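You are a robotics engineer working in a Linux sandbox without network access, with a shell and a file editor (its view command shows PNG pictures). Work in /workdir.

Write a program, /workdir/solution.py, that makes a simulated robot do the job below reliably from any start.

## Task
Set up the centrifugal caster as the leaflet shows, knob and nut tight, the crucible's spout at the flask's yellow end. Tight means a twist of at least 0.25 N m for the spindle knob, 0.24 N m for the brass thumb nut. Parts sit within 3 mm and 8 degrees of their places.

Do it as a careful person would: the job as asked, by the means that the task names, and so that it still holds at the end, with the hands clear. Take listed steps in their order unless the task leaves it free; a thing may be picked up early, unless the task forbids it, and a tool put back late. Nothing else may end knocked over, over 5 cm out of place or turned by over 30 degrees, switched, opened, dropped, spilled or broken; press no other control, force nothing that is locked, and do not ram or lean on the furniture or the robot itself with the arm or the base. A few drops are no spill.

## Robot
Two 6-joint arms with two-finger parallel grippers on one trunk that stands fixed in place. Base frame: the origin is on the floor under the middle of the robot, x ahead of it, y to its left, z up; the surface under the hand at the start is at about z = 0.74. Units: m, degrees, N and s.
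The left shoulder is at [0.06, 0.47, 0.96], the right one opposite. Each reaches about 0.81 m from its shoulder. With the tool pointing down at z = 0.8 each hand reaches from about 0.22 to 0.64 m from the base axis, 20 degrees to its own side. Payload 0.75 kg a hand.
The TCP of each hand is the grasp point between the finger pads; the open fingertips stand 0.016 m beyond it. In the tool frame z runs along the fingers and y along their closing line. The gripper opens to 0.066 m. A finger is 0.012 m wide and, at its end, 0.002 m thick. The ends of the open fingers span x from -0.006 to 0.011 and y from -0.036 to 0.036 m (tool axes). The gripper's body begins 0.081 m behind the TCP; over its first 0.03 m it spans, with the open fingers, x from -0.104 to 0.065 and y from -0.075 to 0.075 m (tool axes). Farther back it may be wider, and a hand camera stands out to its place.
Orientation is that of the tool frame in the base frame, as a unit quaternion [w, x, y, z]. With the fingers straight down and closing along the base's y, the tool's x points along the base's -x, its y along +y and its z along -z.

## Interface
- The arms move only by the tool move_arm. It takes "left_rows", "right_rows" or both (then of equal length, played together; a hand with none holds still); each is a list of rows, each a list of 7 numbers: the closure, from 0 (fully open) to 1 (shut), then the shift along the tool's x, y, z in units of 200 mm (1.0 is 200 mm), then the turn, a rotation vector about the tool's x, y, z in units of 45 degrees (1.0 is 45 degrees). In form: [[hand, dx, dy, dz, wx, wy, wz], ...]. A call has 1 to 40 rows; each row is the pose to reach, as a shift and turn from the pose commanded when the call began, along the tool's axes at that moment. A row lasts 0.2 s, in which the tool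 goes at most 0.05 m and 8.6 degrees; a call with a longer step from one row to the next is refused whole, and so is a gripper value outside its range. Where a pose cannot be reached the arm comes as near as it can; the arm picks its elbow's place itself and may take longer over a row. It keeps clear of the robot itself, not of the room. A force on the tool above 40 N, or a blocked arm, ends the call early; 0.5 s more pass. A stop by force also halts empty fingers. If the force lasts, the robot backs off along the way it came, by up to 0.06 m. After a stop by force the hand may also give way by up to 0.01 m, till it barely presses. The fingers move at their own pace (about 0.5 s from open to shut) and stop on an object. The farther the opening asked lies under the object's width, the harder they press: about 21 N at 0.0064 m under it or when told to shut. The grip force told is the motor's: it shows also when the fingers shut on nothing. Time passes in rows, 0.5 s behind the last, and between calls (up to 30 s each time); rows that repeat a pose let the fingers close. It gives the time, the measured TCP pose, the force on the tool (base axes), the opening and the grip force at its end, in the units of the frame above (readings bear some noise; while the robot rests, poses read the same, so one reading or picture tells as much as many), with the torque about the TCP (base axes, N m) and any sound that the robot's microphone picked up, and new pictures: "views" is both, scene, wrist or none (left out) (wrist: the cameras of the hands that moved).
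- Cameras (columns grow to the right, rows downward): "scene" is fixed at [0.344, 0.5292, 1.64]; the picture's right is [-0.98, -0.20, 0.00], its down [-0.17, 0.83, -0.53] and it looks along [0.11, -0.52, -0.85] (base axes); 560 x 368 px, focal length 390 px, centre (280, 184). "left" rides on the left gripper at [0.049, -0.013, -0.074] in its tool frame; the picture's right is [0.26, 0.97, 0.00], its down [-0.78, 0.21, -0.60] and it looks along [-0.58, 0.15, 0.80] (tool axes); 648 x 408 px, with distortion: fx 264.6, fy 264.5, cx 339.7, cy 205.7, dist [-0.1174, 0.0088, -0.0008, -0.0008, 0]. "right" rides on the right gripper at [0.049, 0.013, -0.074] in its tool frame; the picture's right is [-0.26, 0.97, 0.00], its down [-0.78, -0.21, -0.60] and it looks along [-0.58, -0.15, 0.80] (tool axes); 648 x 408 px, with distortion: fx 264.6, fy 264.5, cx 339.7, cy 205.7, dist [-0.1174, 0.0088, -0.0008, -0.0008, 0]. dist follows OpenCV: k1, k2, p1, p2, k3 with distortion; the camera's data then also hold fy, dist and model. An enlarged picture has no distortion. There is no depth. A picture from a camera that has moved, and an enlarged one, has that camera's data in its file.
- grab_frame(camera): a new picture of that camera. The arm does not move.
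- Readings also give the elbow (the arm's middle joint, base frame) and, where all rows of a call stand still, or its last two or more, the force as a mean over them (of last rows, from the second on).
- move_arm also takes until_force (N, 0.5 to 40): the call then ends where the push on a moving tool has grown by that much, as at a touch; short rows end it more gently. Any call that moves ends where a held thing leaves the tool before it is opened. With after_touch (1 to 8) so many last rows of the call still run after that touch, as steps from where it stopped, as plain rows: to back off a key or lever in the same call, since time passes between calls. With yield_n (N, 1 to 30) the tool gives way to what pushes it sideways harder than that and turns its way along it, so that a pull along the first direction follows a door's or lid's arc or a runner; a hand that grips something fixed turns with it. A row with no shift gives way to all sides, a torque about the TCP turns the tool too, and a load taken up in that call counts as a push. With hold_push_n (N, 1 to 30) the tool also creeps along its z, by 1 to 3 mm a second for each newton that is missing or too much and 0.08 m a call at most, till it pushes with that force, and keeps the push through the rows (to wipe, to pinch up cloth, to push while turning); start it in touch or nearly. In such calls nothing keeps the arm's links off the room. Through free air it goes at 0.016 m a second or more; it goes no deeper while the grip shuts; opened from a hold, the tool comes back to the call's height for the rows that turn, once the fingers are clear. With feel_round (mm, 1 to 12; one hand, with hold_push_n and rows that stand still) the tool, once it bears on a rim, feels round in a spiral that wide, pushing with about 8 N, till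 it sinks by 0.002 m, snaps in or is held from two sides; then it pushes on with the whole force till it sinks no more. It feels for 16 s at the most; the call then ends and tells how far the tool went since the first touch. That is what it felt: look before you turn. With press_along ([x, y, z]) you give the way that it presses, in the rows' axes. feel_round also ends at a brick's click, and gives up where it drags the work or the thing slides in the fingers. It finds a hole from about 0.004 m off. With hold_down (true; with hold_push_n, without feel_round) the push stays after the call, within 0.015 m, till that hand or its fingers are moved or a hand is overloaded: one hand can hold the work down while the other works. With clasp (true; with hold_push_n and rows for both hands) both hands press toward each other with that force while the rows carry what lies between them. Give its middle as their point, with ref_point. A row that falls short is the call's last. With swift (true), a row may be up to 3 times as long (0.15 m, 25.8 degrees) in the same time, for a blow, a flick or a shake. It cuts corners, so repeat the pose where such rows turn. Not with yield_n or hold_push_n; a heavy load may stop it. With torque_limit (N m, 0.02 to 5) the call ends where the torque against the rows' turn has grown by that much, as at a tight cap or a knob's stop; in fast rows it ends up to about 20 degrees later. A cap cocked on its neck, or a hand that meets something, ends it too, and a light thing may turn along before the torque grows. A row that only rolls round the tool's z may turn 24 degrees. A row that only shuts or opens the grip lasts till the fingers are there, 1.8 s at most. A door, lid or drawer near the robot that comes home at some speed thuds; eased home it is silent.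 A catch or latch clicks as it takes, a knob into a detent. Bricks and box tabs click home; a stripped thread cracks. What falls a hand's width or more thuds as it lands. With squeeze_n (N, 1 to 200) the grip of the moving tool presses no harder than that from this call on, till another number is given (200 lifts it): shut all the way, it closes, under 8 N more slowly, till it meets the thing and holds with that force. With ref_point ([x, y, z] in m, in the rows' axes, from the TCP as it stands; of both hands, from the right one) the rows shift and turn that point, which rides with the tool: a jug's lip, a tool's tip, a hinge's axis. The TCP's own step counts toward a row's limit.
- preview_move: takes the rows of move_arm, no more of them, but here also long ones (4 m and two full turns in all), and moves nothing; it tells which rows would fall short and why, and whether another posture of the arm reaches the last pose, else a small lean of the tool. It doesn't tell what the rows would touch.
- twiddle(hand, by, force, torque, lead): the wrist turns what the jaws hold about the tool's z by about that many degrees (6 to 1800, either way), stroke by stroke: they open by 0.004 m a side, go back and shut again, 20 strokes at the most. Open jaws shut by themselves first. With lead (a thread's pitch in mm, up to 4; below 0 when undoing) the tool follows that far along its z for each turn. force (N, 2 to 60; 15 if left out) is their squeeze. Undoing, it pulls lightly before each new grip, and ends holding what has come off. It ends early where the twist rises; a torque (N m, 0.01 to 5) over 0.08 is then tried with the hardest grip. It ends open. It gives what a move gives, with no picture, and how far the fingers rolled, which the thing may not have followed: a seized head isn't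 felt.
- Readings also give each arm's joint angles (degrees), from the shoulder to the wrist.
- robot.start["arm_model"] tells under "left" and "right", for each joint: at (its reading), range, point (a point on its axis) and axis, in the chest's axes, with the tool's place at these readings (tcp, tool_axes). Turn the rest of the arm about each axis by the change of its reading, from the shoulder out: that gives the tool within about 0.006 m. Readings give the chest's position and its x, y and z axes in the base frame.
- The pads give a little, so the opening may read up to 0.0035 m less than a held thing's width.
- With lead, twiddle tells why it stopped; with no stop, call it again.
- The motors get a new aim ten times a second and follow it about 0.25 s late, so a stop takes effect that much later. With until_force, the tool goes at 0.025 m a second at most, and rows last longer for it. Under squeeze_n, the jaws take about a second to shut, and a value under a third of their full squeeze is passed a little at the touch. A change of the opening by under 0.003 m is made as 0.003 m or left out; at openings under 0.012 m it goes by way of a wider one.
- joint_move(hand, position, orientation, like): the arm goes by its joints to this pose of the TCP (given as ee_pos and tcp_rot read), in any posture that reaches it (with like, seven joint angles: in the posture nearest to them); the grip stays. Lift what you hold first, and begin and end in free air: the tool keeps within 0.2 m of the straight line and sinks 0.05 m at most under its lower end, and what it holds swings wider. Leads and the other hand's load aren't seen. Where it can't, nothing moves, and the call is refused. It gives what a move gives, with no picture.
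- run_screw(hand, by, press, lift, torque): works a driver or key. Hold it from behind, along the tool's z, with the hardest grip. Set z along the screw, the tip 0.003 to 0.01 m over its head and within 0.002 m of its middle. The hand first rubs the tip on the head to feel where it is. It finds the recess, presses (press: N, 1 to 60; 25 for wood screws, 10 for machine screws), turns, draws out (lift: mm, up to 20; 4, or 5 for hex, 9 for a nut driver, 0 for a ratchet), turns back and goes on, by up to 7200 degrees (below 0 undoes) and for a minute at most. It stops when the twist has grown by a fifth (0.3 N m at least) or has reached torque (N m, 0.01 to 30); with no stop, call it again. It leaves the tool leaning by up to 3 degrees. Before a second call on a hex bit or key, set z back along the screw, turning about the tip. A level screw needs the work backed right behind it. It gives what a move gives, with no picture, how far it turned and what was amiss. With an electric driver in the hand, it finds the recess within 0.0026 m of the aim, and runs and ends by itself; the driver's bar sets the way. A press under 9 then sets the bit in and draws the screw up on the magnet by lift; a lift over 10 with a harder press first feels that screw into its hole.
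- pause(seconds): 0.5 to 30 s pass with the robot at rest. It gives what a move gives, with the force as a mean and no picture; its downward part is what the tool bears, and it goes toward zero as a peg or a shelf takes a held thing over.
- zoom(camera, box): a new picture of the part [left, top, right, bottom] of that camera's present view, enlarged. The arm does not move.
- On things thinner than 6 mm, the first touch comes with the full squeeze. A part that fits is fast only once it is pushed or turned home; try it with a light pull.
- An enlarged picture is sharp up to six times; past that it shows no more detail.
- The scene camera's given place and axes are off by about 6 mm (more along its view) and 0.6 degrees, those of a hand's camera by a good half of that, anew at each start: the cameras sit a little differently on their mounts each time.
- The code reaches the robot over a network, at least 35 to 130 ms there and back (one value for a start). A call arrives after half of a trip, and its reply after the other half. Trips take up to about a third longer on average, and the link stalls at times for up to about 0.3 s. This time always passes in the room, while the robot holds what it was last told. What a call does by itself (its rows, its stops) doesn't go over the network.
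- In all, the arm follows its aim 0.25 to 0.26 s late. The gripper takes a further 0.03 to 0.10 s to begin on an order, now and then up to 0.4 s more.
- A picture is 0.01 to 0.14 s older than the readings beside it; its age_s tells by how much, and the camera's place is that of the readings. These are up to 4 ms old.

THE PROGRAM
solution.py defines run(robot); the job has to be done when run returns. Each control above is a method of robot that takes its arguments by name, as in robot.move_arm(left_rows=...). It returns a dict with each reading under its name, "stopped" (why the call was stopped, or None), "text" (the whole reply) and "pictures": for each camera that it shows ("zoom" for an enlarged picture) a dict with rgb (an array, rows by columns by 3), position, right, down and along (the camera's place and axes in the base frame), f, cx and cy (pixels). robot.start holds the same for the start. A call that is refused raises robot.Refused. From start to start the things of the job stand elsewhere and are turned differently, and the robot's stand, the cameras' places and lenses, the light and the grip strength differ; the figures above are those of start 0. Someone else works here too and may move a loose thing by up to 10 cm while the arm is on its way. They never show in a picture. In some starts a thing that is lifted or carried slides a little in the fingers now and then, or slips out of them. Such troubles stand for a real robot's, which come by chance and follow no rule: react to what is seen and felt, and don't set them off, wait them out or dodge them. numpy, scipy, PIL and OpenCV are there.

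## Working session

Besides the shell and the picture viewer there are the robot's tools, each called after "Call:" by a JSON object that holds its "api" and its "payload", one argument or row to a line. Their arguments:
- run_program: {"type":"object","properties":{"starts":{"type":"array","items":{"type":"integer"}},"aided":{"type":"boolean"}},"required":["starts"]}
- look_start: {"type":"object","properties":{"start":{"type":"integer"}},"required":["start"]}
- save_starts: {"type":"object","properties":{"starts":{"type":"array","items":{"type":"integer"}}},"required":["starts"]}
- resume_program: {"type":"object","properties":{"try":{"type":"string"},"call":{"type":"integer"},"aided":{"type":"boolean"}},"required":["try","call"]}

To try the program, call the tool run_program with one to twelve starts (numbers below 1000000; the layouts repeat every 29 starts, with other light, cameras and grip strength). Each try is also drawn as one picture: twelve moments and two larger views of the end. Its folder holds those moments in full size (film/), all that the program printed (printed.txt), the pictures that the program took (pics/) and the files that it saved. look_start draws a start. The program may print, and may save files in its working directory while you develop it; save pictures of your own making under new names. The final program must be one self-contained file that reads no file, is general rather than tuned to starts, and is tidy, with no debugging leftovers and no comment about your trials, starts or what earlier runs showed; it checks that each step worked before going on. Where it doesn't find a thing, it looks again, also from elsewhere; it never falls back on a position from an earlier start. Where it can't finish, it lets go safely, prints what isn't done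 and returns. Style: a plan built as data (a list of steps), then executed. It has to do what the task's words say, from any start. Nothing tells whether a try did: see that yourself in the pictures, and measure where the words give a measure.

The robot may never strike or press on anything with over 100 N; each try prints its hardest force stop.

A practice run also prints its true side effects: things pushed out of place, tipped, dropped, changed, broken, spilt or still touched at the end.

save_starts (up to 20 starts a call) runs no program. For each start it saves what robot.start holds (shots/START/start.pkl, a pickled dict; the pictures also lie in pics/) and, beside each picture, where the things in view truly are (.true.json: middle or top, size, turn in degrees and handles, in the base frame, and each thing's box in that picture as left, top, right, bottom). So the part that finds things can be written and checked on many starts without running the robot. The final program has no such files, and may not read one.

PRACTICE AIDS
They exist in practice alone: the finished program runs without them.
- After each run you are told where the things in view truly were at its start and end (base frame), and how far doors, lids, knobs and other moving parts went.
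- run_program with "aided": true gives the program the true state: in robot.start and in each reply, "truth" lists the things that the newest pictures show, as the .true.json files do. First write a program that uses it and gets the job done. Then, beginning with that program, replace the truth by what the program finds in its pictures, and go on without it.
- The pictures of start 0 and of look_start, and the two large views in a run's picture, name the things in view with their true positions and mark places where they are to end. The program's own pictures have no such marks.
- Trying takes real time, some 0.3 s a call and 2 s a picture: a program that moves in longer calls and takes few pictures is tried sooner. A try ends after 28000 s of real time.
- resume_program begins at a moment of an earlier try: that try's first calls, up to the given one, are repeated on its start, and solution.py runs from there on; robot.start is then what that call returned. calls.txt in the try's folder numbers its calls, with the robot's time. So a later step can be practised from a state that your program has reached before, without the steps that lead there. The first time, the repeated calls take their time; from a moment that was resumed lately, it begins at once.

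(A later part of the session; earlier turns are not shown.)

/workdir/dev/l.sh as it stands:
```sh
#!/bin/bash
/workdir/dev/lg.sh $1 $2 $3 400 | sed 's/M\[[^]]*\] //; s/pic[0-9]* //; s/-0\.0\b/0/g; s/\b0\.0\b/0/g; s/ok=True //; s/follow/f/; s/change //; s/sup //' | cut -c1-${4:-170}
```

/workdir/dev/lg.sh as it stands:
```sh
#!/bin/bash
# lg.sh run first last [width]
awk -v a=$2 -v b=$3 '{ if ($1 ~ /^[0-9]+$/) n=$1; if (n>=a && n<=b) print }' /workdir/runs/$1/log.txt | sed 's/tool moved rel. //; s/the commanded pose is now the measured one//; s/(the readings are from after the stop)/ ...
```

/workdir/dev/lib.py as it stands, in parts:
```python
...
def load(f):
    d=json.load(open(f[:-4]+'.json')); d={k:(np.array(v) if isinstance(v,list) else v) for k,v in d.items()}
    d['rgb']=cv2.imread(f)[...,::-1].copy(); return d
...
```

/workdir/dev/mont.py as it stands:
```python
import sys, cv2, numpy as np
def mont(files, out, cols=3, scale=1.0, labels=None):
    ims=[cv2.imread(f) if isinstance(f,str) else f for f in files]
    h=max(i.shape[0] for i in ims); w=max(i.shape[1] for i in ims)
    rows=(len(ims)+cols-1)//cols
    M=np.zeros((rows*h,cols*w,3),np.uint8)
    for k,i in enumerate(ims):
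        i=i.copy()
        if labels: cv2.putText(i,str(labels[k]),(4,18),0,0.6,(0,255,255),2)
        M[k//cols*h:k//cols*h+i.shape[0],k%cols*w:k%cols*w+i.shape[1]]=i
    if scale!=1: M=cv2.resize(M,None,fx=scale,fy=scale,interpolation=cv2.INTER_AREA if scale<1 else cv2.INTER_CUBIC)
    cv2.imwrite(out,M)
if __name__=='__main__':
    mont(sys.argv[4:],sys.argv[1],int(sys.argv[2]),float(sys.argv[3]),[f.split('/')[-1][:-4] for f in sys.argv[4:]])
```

```bash
cd /workdir; dev/l.sh 050_start127 515 560 200; cat dev/knock.py; cat dev/shows.py; ls runs/050_start127/*.pkl; cd dev; python3 - <<'E'
from lib import *
L=pickle.load(open('/workdir/runs/050_start127/log.pkl','rb'))
for k in range(520,560):
    n,a,r=L[k]
    for t in r.get('truth',[]) or []:
        if 'nut' in t['name']: print(k,n,a.get('camera'),{x:t[x] for x in t if x not in('name',)})
E
```

```text
  515 l f 2 to (460.9 257.4 763.9) miss (-0.6 0.1 0.7)(0 0.1 0.1) F(0.5 -0.2 -1.0) gap 47.2/0.1
  516 l nut 0.98/131 (-0.2 0 -0.1)(0 -0.1 0)
  517 l f 2 to (461.3 257.2 759.9) miss (0.7 -1.2 0.4)(-0.2 -0.1 0.1) F(0.5 0.3 -1.5) gap 47.2/0.1
  518 l grip 0 F(1.1 -0.2 -0.4) gap 29.3/29.6
  519 l f 3 to (461.9 256.0 782.3) miss (0.6 -0.1 1.0)(0 -0.3 0.1) F(2.1 -1.8 -1.8) gap 29.3/30.3
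  520 l held nut 0.97/113 (-0.2 -0.4 -0.1)(-0.2 0.2 -1.3) at (461.7 255.2 763.2) tilt 0.2 true [[0.461, 0.251, 0.77] y144.0 t0 z[0.763, 0.777]]
   STOPPED move_arm stopped in row 5 (left hand): the held thing left the tool; 
  521 l f 4 to (462.5 255.8 843.4) miss (1.5 -0.9 2.4)(-0.1 -0.3 -0.3) F(-0.8 0.4 -0.6) gap 0/22.1
fit the nut: the left arm stopped: stopped in row 5 (left hand): the held thing left the tool; 
== RECOVER: call 521 t=860.2
  522 l grip 12 F(3.4 -1.4 1.1) gap 12.0/0
  523 JUMP
  524 r grip 54 F(-1.7 -0.2 -1.8) gap 54.0/0
  525 l grip 66 F(2.0 -0.9 -0.8) gap 66.0/0.1
  526 l f 11 to (420.0 230.0 1020.0) miss (-1.2 0.9 0.1)(0.3 -0.1 -0.1) F(-4.0 3.2 -2.5) gap 66.0/0.1
  529 l f 8 to (360.0 320.0 1020.0) miss (-0.5 0.9 1.1)(-0.2 -0.3 0) F(-0.8 1.5 -3.3) gap 66.0/0.1
  531 l f 9 to (290.0 220.0 1020.0) miss (-0.2 -0.7 -1.5)(0.1 0 0.2) F(1.6 -0.9 -0.2) gap 66.0/0
  533 l f 11 to (470.0 150.0 1020.0) miss (0 0.5 1.9)(0 -0.1 -0.1) F(-6.3 4.8 -4.7) gap 66.0/0
  537 l f 10 to (520.0 300.0 1020.0) miss (1.4 1.3 0.6)(0 0 -0.1) F(1.5 0.5 -1.0) gap 66.0/0
  539 l f 13 to (360.0 100.0 1020.0) miss (0.5 -1.0 -1.2)(0.2 0 0.1) F(5.0 -6.6 2.1) gap 66.0/0.1
  541 l f 14 to (220.0 330.0 1020.0) miss (-1.0 1.1 -0.9)(-0.3 -0.2 0.1) F(0.7 -0.5 0.9) gap 66.0/0.1
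  543 l f 12 to (420.0 450.0 1020.0) miss (-1.1 -0.7 -0.1)(0.1 0.1 -0.1) F(4.2 -0.4 1.1) gap 66.0/0.1
  545 l f 17 to (220.0 120.0 1020.0) miss (1.8 0 -0.1)(-0.1 0.1 -0.1) F(-0.3 0.5 -2.0) gap 66.0/0
  548 l f 20 to (560.0 420.0 1020.0) miss (0 0.9 0)(0.2 0.1 0.3) F(-7.1 1.6 -3.4) gap 66.0/0
  550 l f 21 to (290.0 20.0 1020.0) miss (-2.0 0.3 1.8)(-0.2 0.1 0.1) F(-3.2 6.0 -3.8) gap 66.0/0.1
  552 r grip 66 F(2.2 2.2 2.5) gap 66.0/0.1
  553 l f 18 to (280.0 420.0 1060.0) miss (-1.1 -0.8 -1.1)(-0.1 -0.2 0.1) F(0.4 -0.2 0.8) gap 66.0/0.1
  554 r f 18 to (290.0 -20.0 1020.0) miss (1.2 -0.8 2.2)(0 0.2 -0.2) F(-4.6 -7.6 -4.4) gap 66.0/0
  556 r f 8 to (360.0 -100.0 1020.0) miss (1.8 0.4 -0.8)(0.1 0.3 0.1) F(-1.8 -3.1 -2.2) gap 66.0/0.1
  558 r f 9 to (220.0 -120.0 1020.0) miss (-0.5 -1.6 0.1)(0.4 0 0.3) F(-1.3 -3.1 -2.7) gap 66.0/0.1
  560 r f 13 to (470.0 -150.0 1020.0) miss (-0.6 0.1 -1.8)(0 0.4 -0.2) F(5.0 2.3 3.0) gap 66.0/0
_rng=np.random.default_rng(int(time.time()*1e3)%100000+os.getpid())
def knock(P,part,fall):
    name='knock %s %d %d'%fall[:3]; KINDS[name]=fallen_kind(fall)
    PINCHES[name]=[Pinch(apply(lying(fall), np.array(fall.at) * MM) / MM, (0, 180), fall.width, 3 if fall.part!='flask' else 8,min(66, fall.width + 18), LEVEL, 0)]
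    U=part.T@lying(FALLS[part.name]) if part.name in FALLS else part.T
    b=Body(name,U@inv(lying(fall))); assert tilt_of(b.T)<0.1,(part.name,name)
    P.loose.remove(part); P.loose.append(b); FALLS[name]=fall
    global TIPPING
    TIPPING=82*DEG if fall.pitch==0 else 68*DEG
    try: P.tip_up(b)
    finally: del FALLS[name]; TIPPING=68*DEG
@_wrap(Workplace,'search')
def _(old,P,h,pic,name,*a):
    t=time.process_time(); b,c=old(P,h,pic,name,*a)
    if a: print(f'  {R.n} propped search {time.process_time()-t:.1f}s')
    if b: print(f'  {R.n} FOUND {name} {a} sup {b.support:.2f}/{b.seen} at {f1(b.T[:3,3],1e3)} yaw {yaw_of(b.T)/DEG:.0f} tilt {tilt_of(b.T)/DEG:.0f} true {R.tr(FALLS[name].part if name in FALLS else name)}')
    return b,c
KN={'cradle':[[Fall('cradle',0,0,BLUE,2,(0,0,14),56)],[Fall('cradle',90,0,BLUE,1,(0,14,7),40)],[Fall('cradle',0,0,BLUE,2,(0,0,14),56),Fall('cradle',180,90,BLUE,1,(4,0,13),56)]],
 'crucible':[[Fall('crucible',90,0,WHITE,1,(0.6,14.5,17),52.6)],[Fall('crucible',-90,0,WHITE,1,(0.6,-14.5,17),52.6)],[Fall('crucible',180,0,WHITE,1,(4,0,20),38)],[Fall('crucible',180,0,WHITE,1,(4,0,20),38),Fall('crucible',180,90,WHITE,1,(4,0,18),38)]],
 'flask':[[Fall('flask',0,0,WHITE,1,(0,0,25),50)],[Fall('flask',180,0,WHITE,1,(0,0,25),50)]]}
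def main(R):
    R.troubles=0; t0=time.time(); P=Job(R); P.k=2
    for task in PLAN[:2]: P.carry_out(task)
    for name in ('cradle','cradle','cradle'):
        keep(P,'BEFORE '+name)
        k=int(_rng.integers(len(KN[name]))); seq=KN[name].pop(k)
        try:
            for j,fall in enumerate(seq):
                if j:
                    if P.survey([name],P.lost[-1].T[:3,3]): raise RuntimeError('not seen between')
                    P.lost.pop()
                knock(P,[b for b in P.loose if b.name.startswith(name)][0],fall)
            print(f'[{R.n}] knocked {name} {[f[1:3] for f in seq]}',file=R.out)
        except (Trouble,AssertionError) as e:
            print(f'[{R.n}] knock {name} failed: {e}',file=R.out); P.recover()
            for L in (P.loose,P.lost):
                for b in list(L):
                    if b.name.startswith('knock'): L.remove(b); P.lost.append(Body(name,b.T))
        for attempt in range(3):
            keep(P,'LOST '+name)
            try:
                P.recover(); P.search_lost()
                if P.lost: print(f'[{R.n}] NOT SEEN {name}',file=R.out); P.lost=[]; KN[name]=None
                else: print(f'[{R.n}] upright {name} true {R.tr(name)}',file=R.out)
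                break
            except Trouble as e: print(f'[{R.n}] {e}',file=R.out)
        if KN[name] is None: break
    print(f'calls {R.n} real {time.time()-t0:.0f}',file=R.out)
@_wrap(Job,'tip_up')
def _(old,P,part):
    if not part.name.startswith('knock'): print(f'[{R.n}] tip {part.name}',file=R.out)
    return old(P,part)
import sys,os,cv2,numpy as np
# shows.py run:call ...
from lib import *
ims=[];Ls={}
for a in sys.argv[1:]:
    run,c=a.split(':'); run=glob.glob(f'/workdir/runs/{run}')[0].split('/')[-1]
    if run not in Ls: Ls[run]=runlog(run)
    L=Ls[run]; c=int(c)
    while 'file' not in L[c][2]: c-=1
    r=L[c][2]; d=load(r['file'])
    if 'fits' in r and not os.environ.get('RAW'):
        T,mount,bs,gap=r['fits'][-1]; pic=Picture(d,mount)
        im=draw(pic,T,[Body(*b) for b in bs]+[Body('jaws',np.eye(4),True,jaws_shape(round(gap/MM,1)))],s=1,gain=1.25)
    else: im=np.clip(d['rgb'][...,::-1]*1.25,0,255).astype(np.uint8)
    im=cv2.resize(im,(648,408)) if im.shape[:2]!=(408,648) else im.copy()
    cv2.putText(im,f'{run[9:]}:{c}',(5,20),0,0.7,(0,0,255),2); ims.append(im)
k=1 if len(ims)==1 else 2 if len(ims)<5 else 3
while len(ims)%k: ims.append(ims[0]*0)
im=np.vstack([np.hstack(ims[i:i+k]) for i in range(0,len(ims),k)])
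if k==3: im=cv2.resize(im,None,fx=.75,fy=.75,interpolation=cv2.INTER_AREA)
cv2.imwrite('/workdir/dev/a.png',im)
runs/050_start127/log.pkl
runs/050_start127/state_1078.pkl
runs/050_start127/state_1229.pkl
runs/050_start127/state_1379.pkl
runs/050_start127/state_1532.pkl
runs/050_start127/state_1684.pkl
runs/050_start127/state_180.pkl
runs/050_start127/state_1838.pkl
runs/050_start127/state_19.pkl
runs/050_start127/state_207.pkl
runs/050_start127/state_212.pkl
runs/050_start127/state_238.pkl
runs/050_start127/state_424.pkl
runs/050_start127/state_453.pkl
runs/050_start127/state_482.pkl
runs/050_start127/state_508.pkl
runs/050_start127/state_521.pkl
runs/050_start127/state_624.pkl
runs/050_start127/state_69.pkl
runs/050_start127/state_775.pkl
runs/050_start127/state_927.pkl
520 zoom left {'centre': [0.461, 0.251, 0.77], 'size': [0.031, 0.031, 0.014], 'yaw': 144.0, 'tilt': 0, 'foot_top_z': [0.763, 0.777]}
521 move_arm None {'centre': [0.456, 0.275, 0.756], 'size': [0.031, 0.031, 0.014], 'yaw': -169.0, 'tilt': 90, 'foot_top_z': [0.734, 0.777]}
522 move_arm None {'centre': [0.456, 0.275, 0.756], 'size': [0.031, 0.031, 0.014], 'yaw': -169.0, 'tilt': 90, 'foot_top_z': [0.734, 0.777]}
523 joint_move None {'centre': [0.456, 0.275, 0.756], 'size': [0.031, 0.031, 0.014], 'yaw': -169.0, 'tilt': 90, 'foot_top_z': [0.734, 0.777]}
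524 move_arm None {'centre': [0.456, 0.275, 0.756], 'size': [0.031, 0.031, 0.014], 'yaw': -169.0, 'tilt': 90, 'foot_top_z': [0.734, 0.777]}
525 move_arm None {'centre': [0.456, 0.275, 0.756], 'size': [0.031, 0.031, 0.014], 'yaw': -169.0, 'tilt': 90, 'foot_top_z': [0.734, 0.777]}
526 move_arm None {'centre': [0.456, 0.275, 0.756], 'size': [0.031, 0.031, 0.014], 'yaw': -169.0, 'tilt': 90, 'foot_top_z': [0.734, 0.777]}
527 grab_frame left {'centre': [0.456, 0.275, 0.756], 'size': [0.031, 0.031, 0.014], 'yaw': -169.0, 'tilt': 90, 'foot_top_z': [0.734, 0.777]}
528 zoom left {'centre': [0.456, 0.275, 0.756], 'size': [0.031, 0.031, 0.014], 'yaw': -169.0, 'tilt': 90, 'foot_top_z': [0.734, 0.777]}
529 move_arm None {'centre': [0.456, 0.275, 0.756], 'size': [0.031, 0.031, 0.014], 'yaw': -169.0, 'tilt': 90, 'foot_top_z': [0.734, 0.777]}
530 grab_frame left {'centre': [0.456, 0.275, 0.756], 'size': [0.031, 0.031, 0.014], 'yaw': -169.0, 'tilt': 90, 'foot_top_z': [0.734, 0.777]}
531 move_arm None {'centre': [0.456, 0.275, 0.756], 'size': [0.031, 0.031, 0.014], 'yaw': -169.0, 'tilt': 90, 'foot_top_z': [0.734, 0.777]}
532 grab_frame left {'centre': [0.456, 0.275, 0.756], 'size': [0.031, 0.031, 0.014], 'yaw': -169.0, 'tilt': 90, 'foot_top_z': [0.734, 0.777]}
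533 move_arm None {'centre': [0.456, 0.275, 0.756], 'size': [0.031, 0.031, 0.014], 'yaw': -169.0, 'tilt': 90, 'foot_top_z': [0.734, 0.777]}
534 grab_frame left {'centre': [0.456, 0.275, 0.756], 'size': [0.031, 0.031, 0.014], 'yaw': -169.0, 'tilt': 90, 'foot_top_z': [0.734, 0.777]}
535 zoom left {'centre': [0.456, 0.275, 0.756], 'size': [0.031, 0.031, 0.014], 'yaw': -169.0, 'tilt': 90, 'foot_top_z': [0.734, 0.777]}
536 zoom left {'centre': [0.456, 0.275, 0.756], 'size': [0.031, 0.031, 0.014], 'yaw': -169.0, 'tilt': 90, 'foot_top_z': [0.734, 0.777]}
537 move_arm None {'centre': [0.456, 0.275, 0.756], 'size': [0.031, 0.031, 0.014], 'yaw': -169.0, 'tilt': 90, 'foot_top_z': [0.734, 0.777]}
538 grab_frame left {'centre': [0.456, 0.275, 0.756], 'size': [0.031, 0.031, 0.014], 'yaw': -169.0, 'tilt': 90, 'foot_top_z': [0.734, 0.777]}
539 move_arm None {'centre': [0.456, 0.275, 0.756], 'size': [0.031, 0.031, 0.014], 'yaw': -169.0, 'tilt': 90, 'foot_top_z': [0.734, 0.777]}
540 grab_frame left {'centre': [0.456, 0.275, 0.756], 'size': [0.031, 0.031, 0.014], 'yaw': -169.0, 'tilt': 90, 'foot_top_z': [0.734, 0.777]}
541 move_arm None {'centre': [0.456, 0.275, 0.756], 'size': [0.031, 0.031, 0.014], 'yaw': -169.0, 'tilt': 90, 'foot_top_z': [0.734, 0.777]}
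542 grab_frame left {'centre': [0.456, 0.275, 0.756], 'size': [0.031, 0.031, 0.014], 'yaw': -169.0, 'tilt': 90, 'foot_top_z': [0.734, 0.777]}
543 move_arm None {'centre': [0.456, 0.275, 0.756], 'size': [0.031, 0.031, 0.014], 'yaw': -169.0, 'tilt': 90, 'foot_top_z': [0.734, 0.777]}
544 grab_frame left {'centre': [0.456, 0.275, 0.756], 'size': [0.031, 0.031, 0.014], 'yaw': -169.0, 'tilt': 90, 'foot_top_z': [0.734, 0.777]}
545 move_arm None {'centre': [0.456, 0.275, 0.756], 'size': [0.031, 0.031, 0.014], 'yaw': -169.0, 'tilt': 90, 'foot_top_z': [0.734, 0.777]}
546 grab_frame left {'centre': [0.456, 0.275, 0.756], 'size': [0.031, 0.031, 0.014], 'yaw': -169.0, 'tilt': 90, 'foot_top_z': [0.734, 0.777]}
547 zoom left {'centre': [0.456, 0.275, 0.756], 'size': [0.031, 0.031, 0.014], 'yaw': -169.0, 'tilt': 90, 'foot_top_z': [0.734, 0.777]}
548 move_arm None {'centre': [0.456, 0.275, 0.756], 'size': [0.031, 0.031, 0.014], 'yaw': -169.0, 'tilt': 90, 'foot_top_z': [0.734, 0.777]}
549 grab_frame left {'centre': [0.456, 0.275, 0.756], 'size': [0.031, 0.031, 0.014], 'yaw': -169.0, 'tilt': 90, 'foot_top_z': [0.734, 0.777]}
550 move_arm None {'centre': [0.456, 0.275, 0.756], 'size': [0.031, 0.031, 0.014], 'yaw': -169.0, 'tilt': 90, 'foot_top_z': [0.734, 0.777]}
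551 grab_frame left {'centre': [0.456, 0.275, 0.756], 'size': [0.031, 0.031, 0.014], 'yaw': -169.0, 'tilt': 90, 'foot_top_z': [0.734, 0.777]}
552 move_arm None {'centre': [0.456, 0.275, 0.756], 'size': [0.031, 0.031, 0.014], 'yaw': -169.0, 'tilt': 90, 'foot_top_z': [0.734, 0.777]}
553 move_arm None {'centre': [0.456, 0.275, 0.756], 'size': [0.031, 0.031, 0.014], 'yaw': -169.0, 'tilt': 90, 'foot_top_z': [0.734, 0.777]}
554 move_arm None {'centre': [0.456, 0.275, 0.756], 'size': [0.031, 0.031, 0.014], 'yaw': -169.0, 'tilt': 90, 'foot_top_z': [0.734, 0.777]}
555 grab_frame right {'centre': [0.456, 0.275, 0.756], 'size': [0.031, 0.031, 0.014], 'yaw': -169.0, 'tilt': 90, 'foot_top_z': [0.734, 0.777]}
556 move_arm None {'centre': [0.456, 0.275, 0.756], 'size': [0.031, 0.031, 0.014], 'yaw': -169.0, 'tilt': 90, 'foot_top_z': [0.734, 0.777]}
557 grab_frame right {'centre': [0.456, 0.275, 0.756], 'size': [0.031, 0.031, 0.014], 'yaw': -169.0, 'tilt': 90, 'foot_top_z': [0.734, 0.777]}
558 move_arm None {'centre': [0.456, 0.275, 0.756], 'size': [0.031, 0.031, 0.014], 'yaw': -169.0, 'tilt': 90, 'foot_top_z': [0.734, 0.777]}
559 grab_frame right {'centre': [0.456, 0.275, 0.756], 'size': [0.031, 0.031, 0.014], 'yaw': -169.0, 'tilt': 90, 'foot_top_z': [0.734, 0.777]}
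```

```bash
cd /workdir; cat src/f_find.py; sed -n 1,400p src/b_shape.py | grep -n "def \|class " ; grep -n "def on_edge" -A8 src/b_shape.py; grep -n "class Body" -A40 src/*.py | cut -d- -f3-
```

```text
# ------------------------------------------------------------------ finding things on the bench

CELL = 2.5 * MM
GRID = np.stack(np.meshgrid(np.arange(0.1, 0.85, CELL), np.arange(-0.65, 0.65, CELL), indexing="ij"), -1)
TINT = np.array([[1 / 3, 1 / 3, 1 / 3], [1, -1, 0], [0, 1, -1]], np.float32)


def flattened(T, z=BENCH):
    return pose((T[0, 3], T[1, 3], z), rz(yaw_of(T)))


def covered(picture, carrier, bodies):
    """The pixels that these bodies take up, and a little more."""
    mask = np.zeros(picture.rgb.shape[:2], np.uint8)
    for body in bodies:
        for solid in body.shape.solids:
            corners = apply(in_camera(picture, carrier, body), solid.corners)
            if corners[:, 2].max() > 0.02:
                cv2.fillConvexPoly(mask, cv2.convexHull(picture.project(corners).astype(np.int32)), 1)
    return cv2.dilate(mask, np.ones((5, 5), np.uint8)) > 0


def likeness(tints, tint):
    leeway = np.array([0.28, 0.05 + 0.25 * abs(tint[1]), 0.05 + 0.25 * abs(tint[2])], np.float32)
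    return np.exp(-0.5 * (((tints - np.float32(tint)) / leeway) ** 2).sum(-1))


class PlanView:
    """A picture laid out on the bench as tints, without what the `known` bodies take up."""

    def __init__(self, picture, carrier, known):
        camera = carrier @ picture.mount
        self.eye = camera[:3, 3]
        points = apply(inv(camera), np.dstack([GRID, np.full(GRID.shape[:2], BENCH)]))
        uv = picture.project(points).astype(np.float32)
        free = cv2.remap(np.uint8(~covered(picture, carrier, known)), uv, None, cv2.INTER_NEAREST) > 0
        self.seen = free & picture.shows(uv) & (norm(GRID - self.eye[:2]) < 1.5 * (self.eye[2] - BENCH))
        tints = cv2.remap(picture.tone, uv, None, cv2.INTER_LINEAR) @ TINT.T
        plain = self.seen & (norm(tints[..., 1:]) < 0.15) & (tints[..., 0] > 4.4)
        self.bench = np.median(tints[plain], 0) if plain.any() else np.float32([5, 0, 0])
        self.tints = (tints - self.bench) * self.seen[..., None]
        around = cv2.medianBlur(np.uint8((self.tints[..., 0] * 100 + 128).clip(0, 255)), 41) / 100 - 1.28
        self.odd = 1 - np.exp(-((self.tints[..., 0] - around) / 0.1) ** 2 - (norm(self.tints[..., 1:]) / 0.1) ** 2)

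    def guesses(self, kind, most=4):
        """For each patch that has the tint and size of this kind, the poses that would explain it."""
        middle, (length, width) = np.array(kind.patch[:3]) * MM, np.array(kind.patch[3:]) * MM
        nearer = 1 - middle[2] / (self.eye[2] - BENCH)
        like = np.float32(likeness(self.tints, kind.tint) * self.odd - 0.25) * self.seen
        count = int(np.ceil((120 if length > 0.2 else 36) / kind.symmetry))
        yaws = np.arange(count) * 2 * np.pi / kind.symmetry / count
        half = int((np.hypot(length, width) / 2 + 0.02) / CELL / nearer)
        cells = np.stack(np.mgrid[-half:half + 1, -half:half + 1], -1) * CELL * nearer
        scores = []
        for yaw in yaws:
            out = (abs(cells @ rz(yaw)[:2, :2]) - (length / 2, width / 2)).max(-1)
            inner, ring = out <= 0, (out > 3 * MM) & (out < 14 * MM)
            scores.append(cv2.filter2D(like, -1, np.float32(inner / inner.sum() - ring / ring.sum())))
        best = np.max(scores, 0)
        for _ in range(most):
            cell = np.unravel_index(best.argmax(), best.shape)
            if best[cell] < 0.15:
                return
            spot = np.r_[self.eye[:2] + (GRID[cell] - self.eye[:2]) * nearer, BENCH + middle[2]]
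            yield [pose(spot, rz(yaw)) @ pose(-middle) for yaw, score in zip(yaws, scores)
                   if score[cell] > 0.75 * best[cell]]
            best[norm(GRID - GRID[cell]) < 0.02 + width / 2] = 0


def snap(picture, carrier, body, poses, screens, reach):
    """Give the body the best of these poses, shifted by up to `reach` onto the picture's edges."""
    best, camera = (-1.0, poses[0]), carrier @ picture.mount
    for T in poses:
        body.T = T
        points, uv, normal = outline(picture, carrier, body, screens, 120)
        if len(points) > 15:
            scale = picture.f / np.median(apply(in_camera(picture, carrier, body), points)[:, 2])
            shift, score = best_shift(picture, uv, normal, reach * scale, max(1, round(1.4 * MM * scale)))
            axes = picture.mount if body.held else camera
            if score > best[0]:
                best = score, pose(axes[:3, :2] @ shift / scale) @ body.T
    body.T = best[1]
    return best[0]


def settle(picture, carrier, body, groups, screens, reach):
    """Fit a body as it is, then from the best of each group of poses, till it fits well; keep the best.
    A held body counts as moved only where that fits clearly better."""
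    def worth(result):
        return result[0] - 0.3 * body.held * min(1, norm(between(before, result[1]) / slack(25, 25, 12, 12)))

    before, results = body.T, []
    for poses in [None] + groups:
        if poses:
            snap(picture, carrier, body, poses, screens, reach)
        for span in (20, 8) if poses else (8, 20, 8):
            fit([picture], carrier, slack(), {body: slack(2, 2, 3, 3 * (body.kind.symmetry < ROUND))}, screens, span)
            results.append((body.support * in_sight(picture, carrier, body, screens), body.T))
            if results[-1][0] > 0.85 and span < 20:
                break
        body.support, body.T = max(results, key=worth)
        if body.support > 0.75:
            return


def slide_along(picture, carrier, body, screens, reach):
    """Shift a long body along itself till its marks lie on the picture's edges."""
    marks = Body(body.name, body.T, shape=body.shape.marks)
    snap(picture, carrier, marks, [body.T @ pose((x, 0, 0)) for x in np.arange(-reach, reach, 3 * MM)], screens, 2 * MM)
    body.T = marks.T


def marks_support(picture, carrier, body, screens):
    """How much of what tells a part's ends apart is in the picture; not a number where that is hidden."""
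    marks = Body(body.name, body.T, shape=body.shape.marks)
    fit([picture], carrier, slack(), {marks: slack(0.5, 0.5)}, [other for other in screens if other is not body], 4)
    return marks.support if marks.seen > 12 else np.nan


def share_seen(picture, carrier, body, screens):
    eye = inv(in_camera(picture, carrier, body))[:3, 3]
    facing = body.shape.facing(eye)[:, :3]
    whole = (~body.shape.hides(eye, facing, -0.15 * MM)).sum()
    return len(outline(picture, carrier, body, screens, len(facing))[0]) / max(whole, 1)


def in_sight(picture, carrier, body, screens, share=0.3):
    """Whether enough of a part shows to measure it; of the long arm a stretch will do."""
    if body.name == "arm":
        return len(outline(picture, carrier, body, screens)[0]) > 120
    return share_seen(picture, carrier, body, screens) > share


def pin_contrast(picture, hand, T):
    """How uneven the picture is on the hub where a base at T would have its drive pin."""
    pin, hub, spindle = (covered(picture, hand.T, [Body("pin", T, shape=add_pin(Shape(), *sizes))])
                         for sizes in ((24, 0, 3.5, 62, 71), (0, 0, 32, 60.7, 62), (0, 0, 7.5, 62, 102)))
    tones = picture.blurred(1.0).mean(2)[pin & hub & ~spindle & ~covered(picture, hand.T, [hand.jaws()])]
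    return tones.std() + 0.01 if len(tones) > 0.3 * pin.sum() else np.nan


def leaflet_in(pictures, camera, base):
    """The upright sheet behind the base whose outline the pictures show best: its score and pose."""
    maps = np.max([picture.edge_maps(1) for picture in pictures], 0)
    corners = np.array([(0, -210, 3), (0, 210, 3), (132, 210, 265), (132, -210, 265)]) * MM
    sides = np.linspace(corners, np.roll(corners, -1, 0), 20, axis=1)
    spots = base.T[:3, 3] + np.mgrid[0.07:0.36:0.005, -0.3:0.3:0.005, 0:1].reshape(3, -1).T
    results = []
    for yaw in np.arange(-30, 31, 1.5) * DEG:
        uv = pictures[-1].project(apply(inv(camera), spots[:, None, None] + sides @ rz(yaw).T))
        du, dv = np.moveaxis(uv[:, :, -1:] - uv[:, :, :1], -1, 0)
        shown = pictures[-1].shows(uv)
        u, v = np.moveaxis((uv + 0.5).astype(int) * shown[..., None], -1, 0)
        scores = (maps[np.round(np.arctan2(du, -dv) * 8 / np.pi).astype(int) % 8, v, u] * shown).mean((1, 2))
        results.append((scores.max(), pose(spots[scores.argmax()], rz(yaw))))
    return max(results, key=itemgetter(0))


6:class Shape:
9:    def __init__(self, spacing=1.5):
14:    def line(self, a, b, face1=UP, face2=UP, outline_only=False):
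22:    def mark(self, ring, face=UP):
28:    def loft(self, rings, soft=(), crease=35, drawn=True):
49:    def lathe(self, profile, x=0.0, y=0.0, sides=48, **style):
52:    def box(self, x0, x1, y0, y1, z0, z1, **style):
55:    def joined(self, other, T):
65:    def corners(self):
69:    def skin(self):
75:    def end_for_end(self):
80:    def marks(self):
88:    def on_edge(self, R):
92:    def facing(self, eye):
98:    def hides(self, eye, points, margin):
112:    def distance(self, points, far=0.05):
120:def circle(r, z, x=0.0, y=0.0, sides=32):
125:def oblong(x0, x1, y0, y1, z, r=0.0):
88:    def on_edge(self, R):
89-        """Its pose over a level surface when it is turned by R."""
90-        return pose(-UP * (self.corners @ R[2]).min(), R)
91-
92-    def facing(self, eye):
93-        """The edge points, with their directions, that face an eye."""
94-        ray = eye - self.edges[:, :3]
95-        a, b = (ray * self.edges[:, 6:9]).sum(1) > 0, (ray * self.edges[:, 9:12]).sum(1) > 0
96-        return self.edges[np.where(self.edges[:, 12] > 0, a ^ b, a | b), :6]
src/d_fit.py:3:class Body:
    """A shape with its pose, in the room or, if held, in the tool frame."""

    def __init__(self, name, T, held=False, shape=None):
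        self.name, self.kind, self.T, self.held = name, KINDS.get(name), T, held
        self.shape = shape or self.kind.shape
        self.support, self.seen, self.spread, self.sliding = 0.0, 0, (None, None), False

    @property
    def load(self):
        return self.kind.mass * (0.35 if self.sliding else 1)

    @property
    def propped(self):
        return tilt_of(self.T) > 3 * DEG

    def extent(self):
        """The points of its skin in the room, and the box around them."""
        if self.spread[0] is not self.T or self.spread[1] is not self.shape:
            skin = apply(self.T, self.shape.skin)
            self.spread = self.T, self.shape, skin, skin.min(0), skin.max(0)
        return self.spread[2:]


class Picture:
    """A picture without distortion; `mount` is its camera's pose on whatever carries it."""

    def __init__(self, data, mount=None):
        self.rgb, self.f, self.centre = data["rgb"], data["f"], np.array([data["cx"], data["cy"]]) - 0.5
        self.valid = np.ones(self.rgb.shape[:2], np.uint8)
        if data.get("dist") is not None:
            lens = np.array([[self.f, 0, self.centre[0]], [0, data["fy"], self.centre[1]], [0, 0, 1]])
            size = (int(self.rgb.shape[1] * 1.2), int(self.rgb.shape[0] * 1.2))
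            self.centre = self.centre * 1.2
            flat = np.array([[self.f, 0, self.centre[0]], [0, self.f, self.centre[1]], [0, 0, 1]])
            maps = cv2.initUndistortRectifyMap(lens, np.array(data["dist"], float), None, flat, size, cv2.CV_32FC1)
            self.rgb = cv2.remap(self.rgb, *maps, cv2.INTER_CUBIC, borderMode=cv2.BORDER_REPLICATE)
            self.valid = cv2.remap(self.valid, *maps, cv2.INTER_NEAREST)
        self.size = np.array(self.rgb.shape[1::-1])
        self.mount = np.eye(4) if mount is None else mount
        self.tone = np.log(self.rgb.astype(np.float32) + 25)
```

```bash
cd /workdir/dev; RAW=1 python3 shows.py 050_start127:527 050_start127:528 050_start127:535 050_start127:536; sed -n 1,118p ../src/b_shape.py
```

```text
# ------------------------------------------------------------------ shapes

Solid = namedtuple("Solid", "planes corners middle radius")


class Shape:
    """A thing as convex solids with points along its edges; it is built in millimetres."""

    def __init__(self, spacing=1.5):
        self.spacing = spacing
        self.solids = []
        self.edges = np.zeros((0, 13))

    def line(self, a, b, face1=UP, face2=UP, outline_only=False):
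        a, b = np.asarray(a, float), np.asarray(b, float)
        count = max(1, int(norm(b - a) / self.spacing + 0.37))
        points = a + (b - a) * ((np.arange(count) + 0.5) / count)[:, None]
        rest = np.tile(np.r_[unit(b - a), face1, face2, outline_only], (count, 1))
        self.edges = np.vstack([self.edges, np.c_[points * MM, rest]])
        return self

    def mark(self, ring, face=UP):
        """A closed line on a face, such as the rim of a hole."""
        for a, b in zip(ring, np.roll(ring, -1, 0)):
            self.line(a, b, face, face)
        return self

    def loft(self, rings, soft=(), crease=35, drawn=True):
        """A solid through rings; the rings in `soft` and flat creases show as an outline only."""
        rings = np.asarray(rings, float)
        thinned = rings[:, ::max(1, rings.shape[1] // 16)].reshape(-1, 3) * MM
        planes = np.unique(ConvexHull(thinned).equations.round(6), axis=0)
        self.solids.append(Solid(planes, thinned, thinned.mean(0), norm(thinned - thinned.mean(0)).max()))
        if not drawn:
            return self
        ahead = np.roll(rings, -1, 1)
        sides = unit(np.cross(ahead[1:] - rings[:-1], rings[1:] - ahead[:-1]))
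        caps = unit(np.cross(rings, ahead).sum(1))[:, None] * np.ones_like(rings)
        faces = np.concatenate([-caps[:1], sides, caps[-1:]])
        faces *= np.sign(caps[0, 0] @ (rings[-1].mean(0) - rings[0].mean(0)))
        for k, ring in enumerate(rings):
            for i, corner in enumerate(ring):
                self.line(corner, ahead[k, i], faces[k, i], faces[k + 1, i], k in soft)
                if k:
                    f, g = faces[k, i], faces[k, i - 1]
                    self.line(rings[k - 1, i], corner, f, g, f @ g > np.cos(crease * DEG))
        return self

    def lathe(self, profile, x=0.0, y=0.0, sides=48, **style):
        return self.loft([circle(r, z, x, y, sides) for r, z in profile], **style)

    def box(self, x0, x1, y0, y1, z0, z1, **style):
        return self.loft([oblong(x0, x1, y0, y1, z) for z in (z0, z1)], **style)

    def joined(self, other, T):
        """This shape together with another one at T."""
        both, R = Shape(), T[:3, :3]
        both.solids = self.solids + [Solid(planes @ inv(T), apply(T, corners), apply(T, middle), radius)
                                     for planes, corners, middle, radius in other.solids]
        directions = (other.edges[:, 3:12].reshape(-1, 3) @ R.T).reshape(-1, 9)
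        both.edges = np.vstack([self.edges, np.c_[apply(T, other.edges[:, :3]), directions, other.edges[:, 12]]])
        return both

    @cached_property
    def corners(self):
        return np.vstack([solid.corners for solid in self.solids])

    @cached_property
    def skin(self):
        """Points all over the thing, to test for collisions."""
        thinned = self.edges[np.unique((self.edges[:, :3] / (5 * MM)).round(), axis=0, return_index=True)[1], :3]
        return np.vstack([self.corners, thinned])

    @cached_property
    def end_for_end(self):
        x = self.solids[0].corners[:, 0]
        return pose((x.min() + x.max(), 0, 0), rz(np.pi))

    @cached_property
    def marks(self):
        """The shape with only those edges that tell one end of it from the other."""
        marks = self.joined(Shape(), np.eye(4))
        own, turned = (np.c_[apply(T, self.edges[:, :3]), abs(self.edges[:, 3:6]) * 5 * MM]
                       for T in (np.eye(4), self.end_for_end))
        marks.edges = self.edges[KDTree(turned).query(own)[0] > 2 * MM]
        return marks

    def on_edge(self, R):
        """Its pose over a level surface when it is turned by R."""
        return pose(-UP * (self.corners @ R[2]).min(), R)

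    def facing(self, eye):
        """The edge points, with their directions, that face an eye."""
        ray = eye - self.edges[:, :3]
        a, b = (ray * self.edges[:, 6:9]).sum(1) > 0, (ray * self.edges[:, 9:12]).sum(1) > 0
        return self.edges[np.where(self.edges[:, 12] > 0, a ^ b, a | b), :6]

    def hides(self, eye, points, margin):
        """Which of the points the thing, grown by a margin, hides from an eye."""
        hidden = np.zeros(len(points), bool)
        rays = unit(points - eye)
        for planes, _, middle, radius in self.solids:
            along = rays @ (middle - eye)
            near = np.flatnonzero((norm(middle - eye) ** 2 - along ** 2 < (radius + abs(margin)) ** 2) & ~hidden)
            start = points[near] @ planes[:, :3].T + planes[:, 3] - margin
            slope = planes[:, :3] @ eye + planes[:, 3] - margin - start + 1e-12
            cut = -start / slope
            hidden[near] = (np.where(slope < 0, cut, 0).max(1, initial=0)
                            < np.where(slope > 0, cut, 1).min(1, initial=1))
        return hidden

    def distance(self, points, far=0.05):
        """A lower bound of the nearest point's distance from the thing; below 0 inside it."""
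        for planes, _, middle, radius in self.solids:
            near = points[((points - middle) ** 2).sum(1) < (radius + max(far, 0)) ** 2]
            far = (near @ planes[:, :3].T + planes[:, 3]).max(1).min(initial=far)
        return far
```

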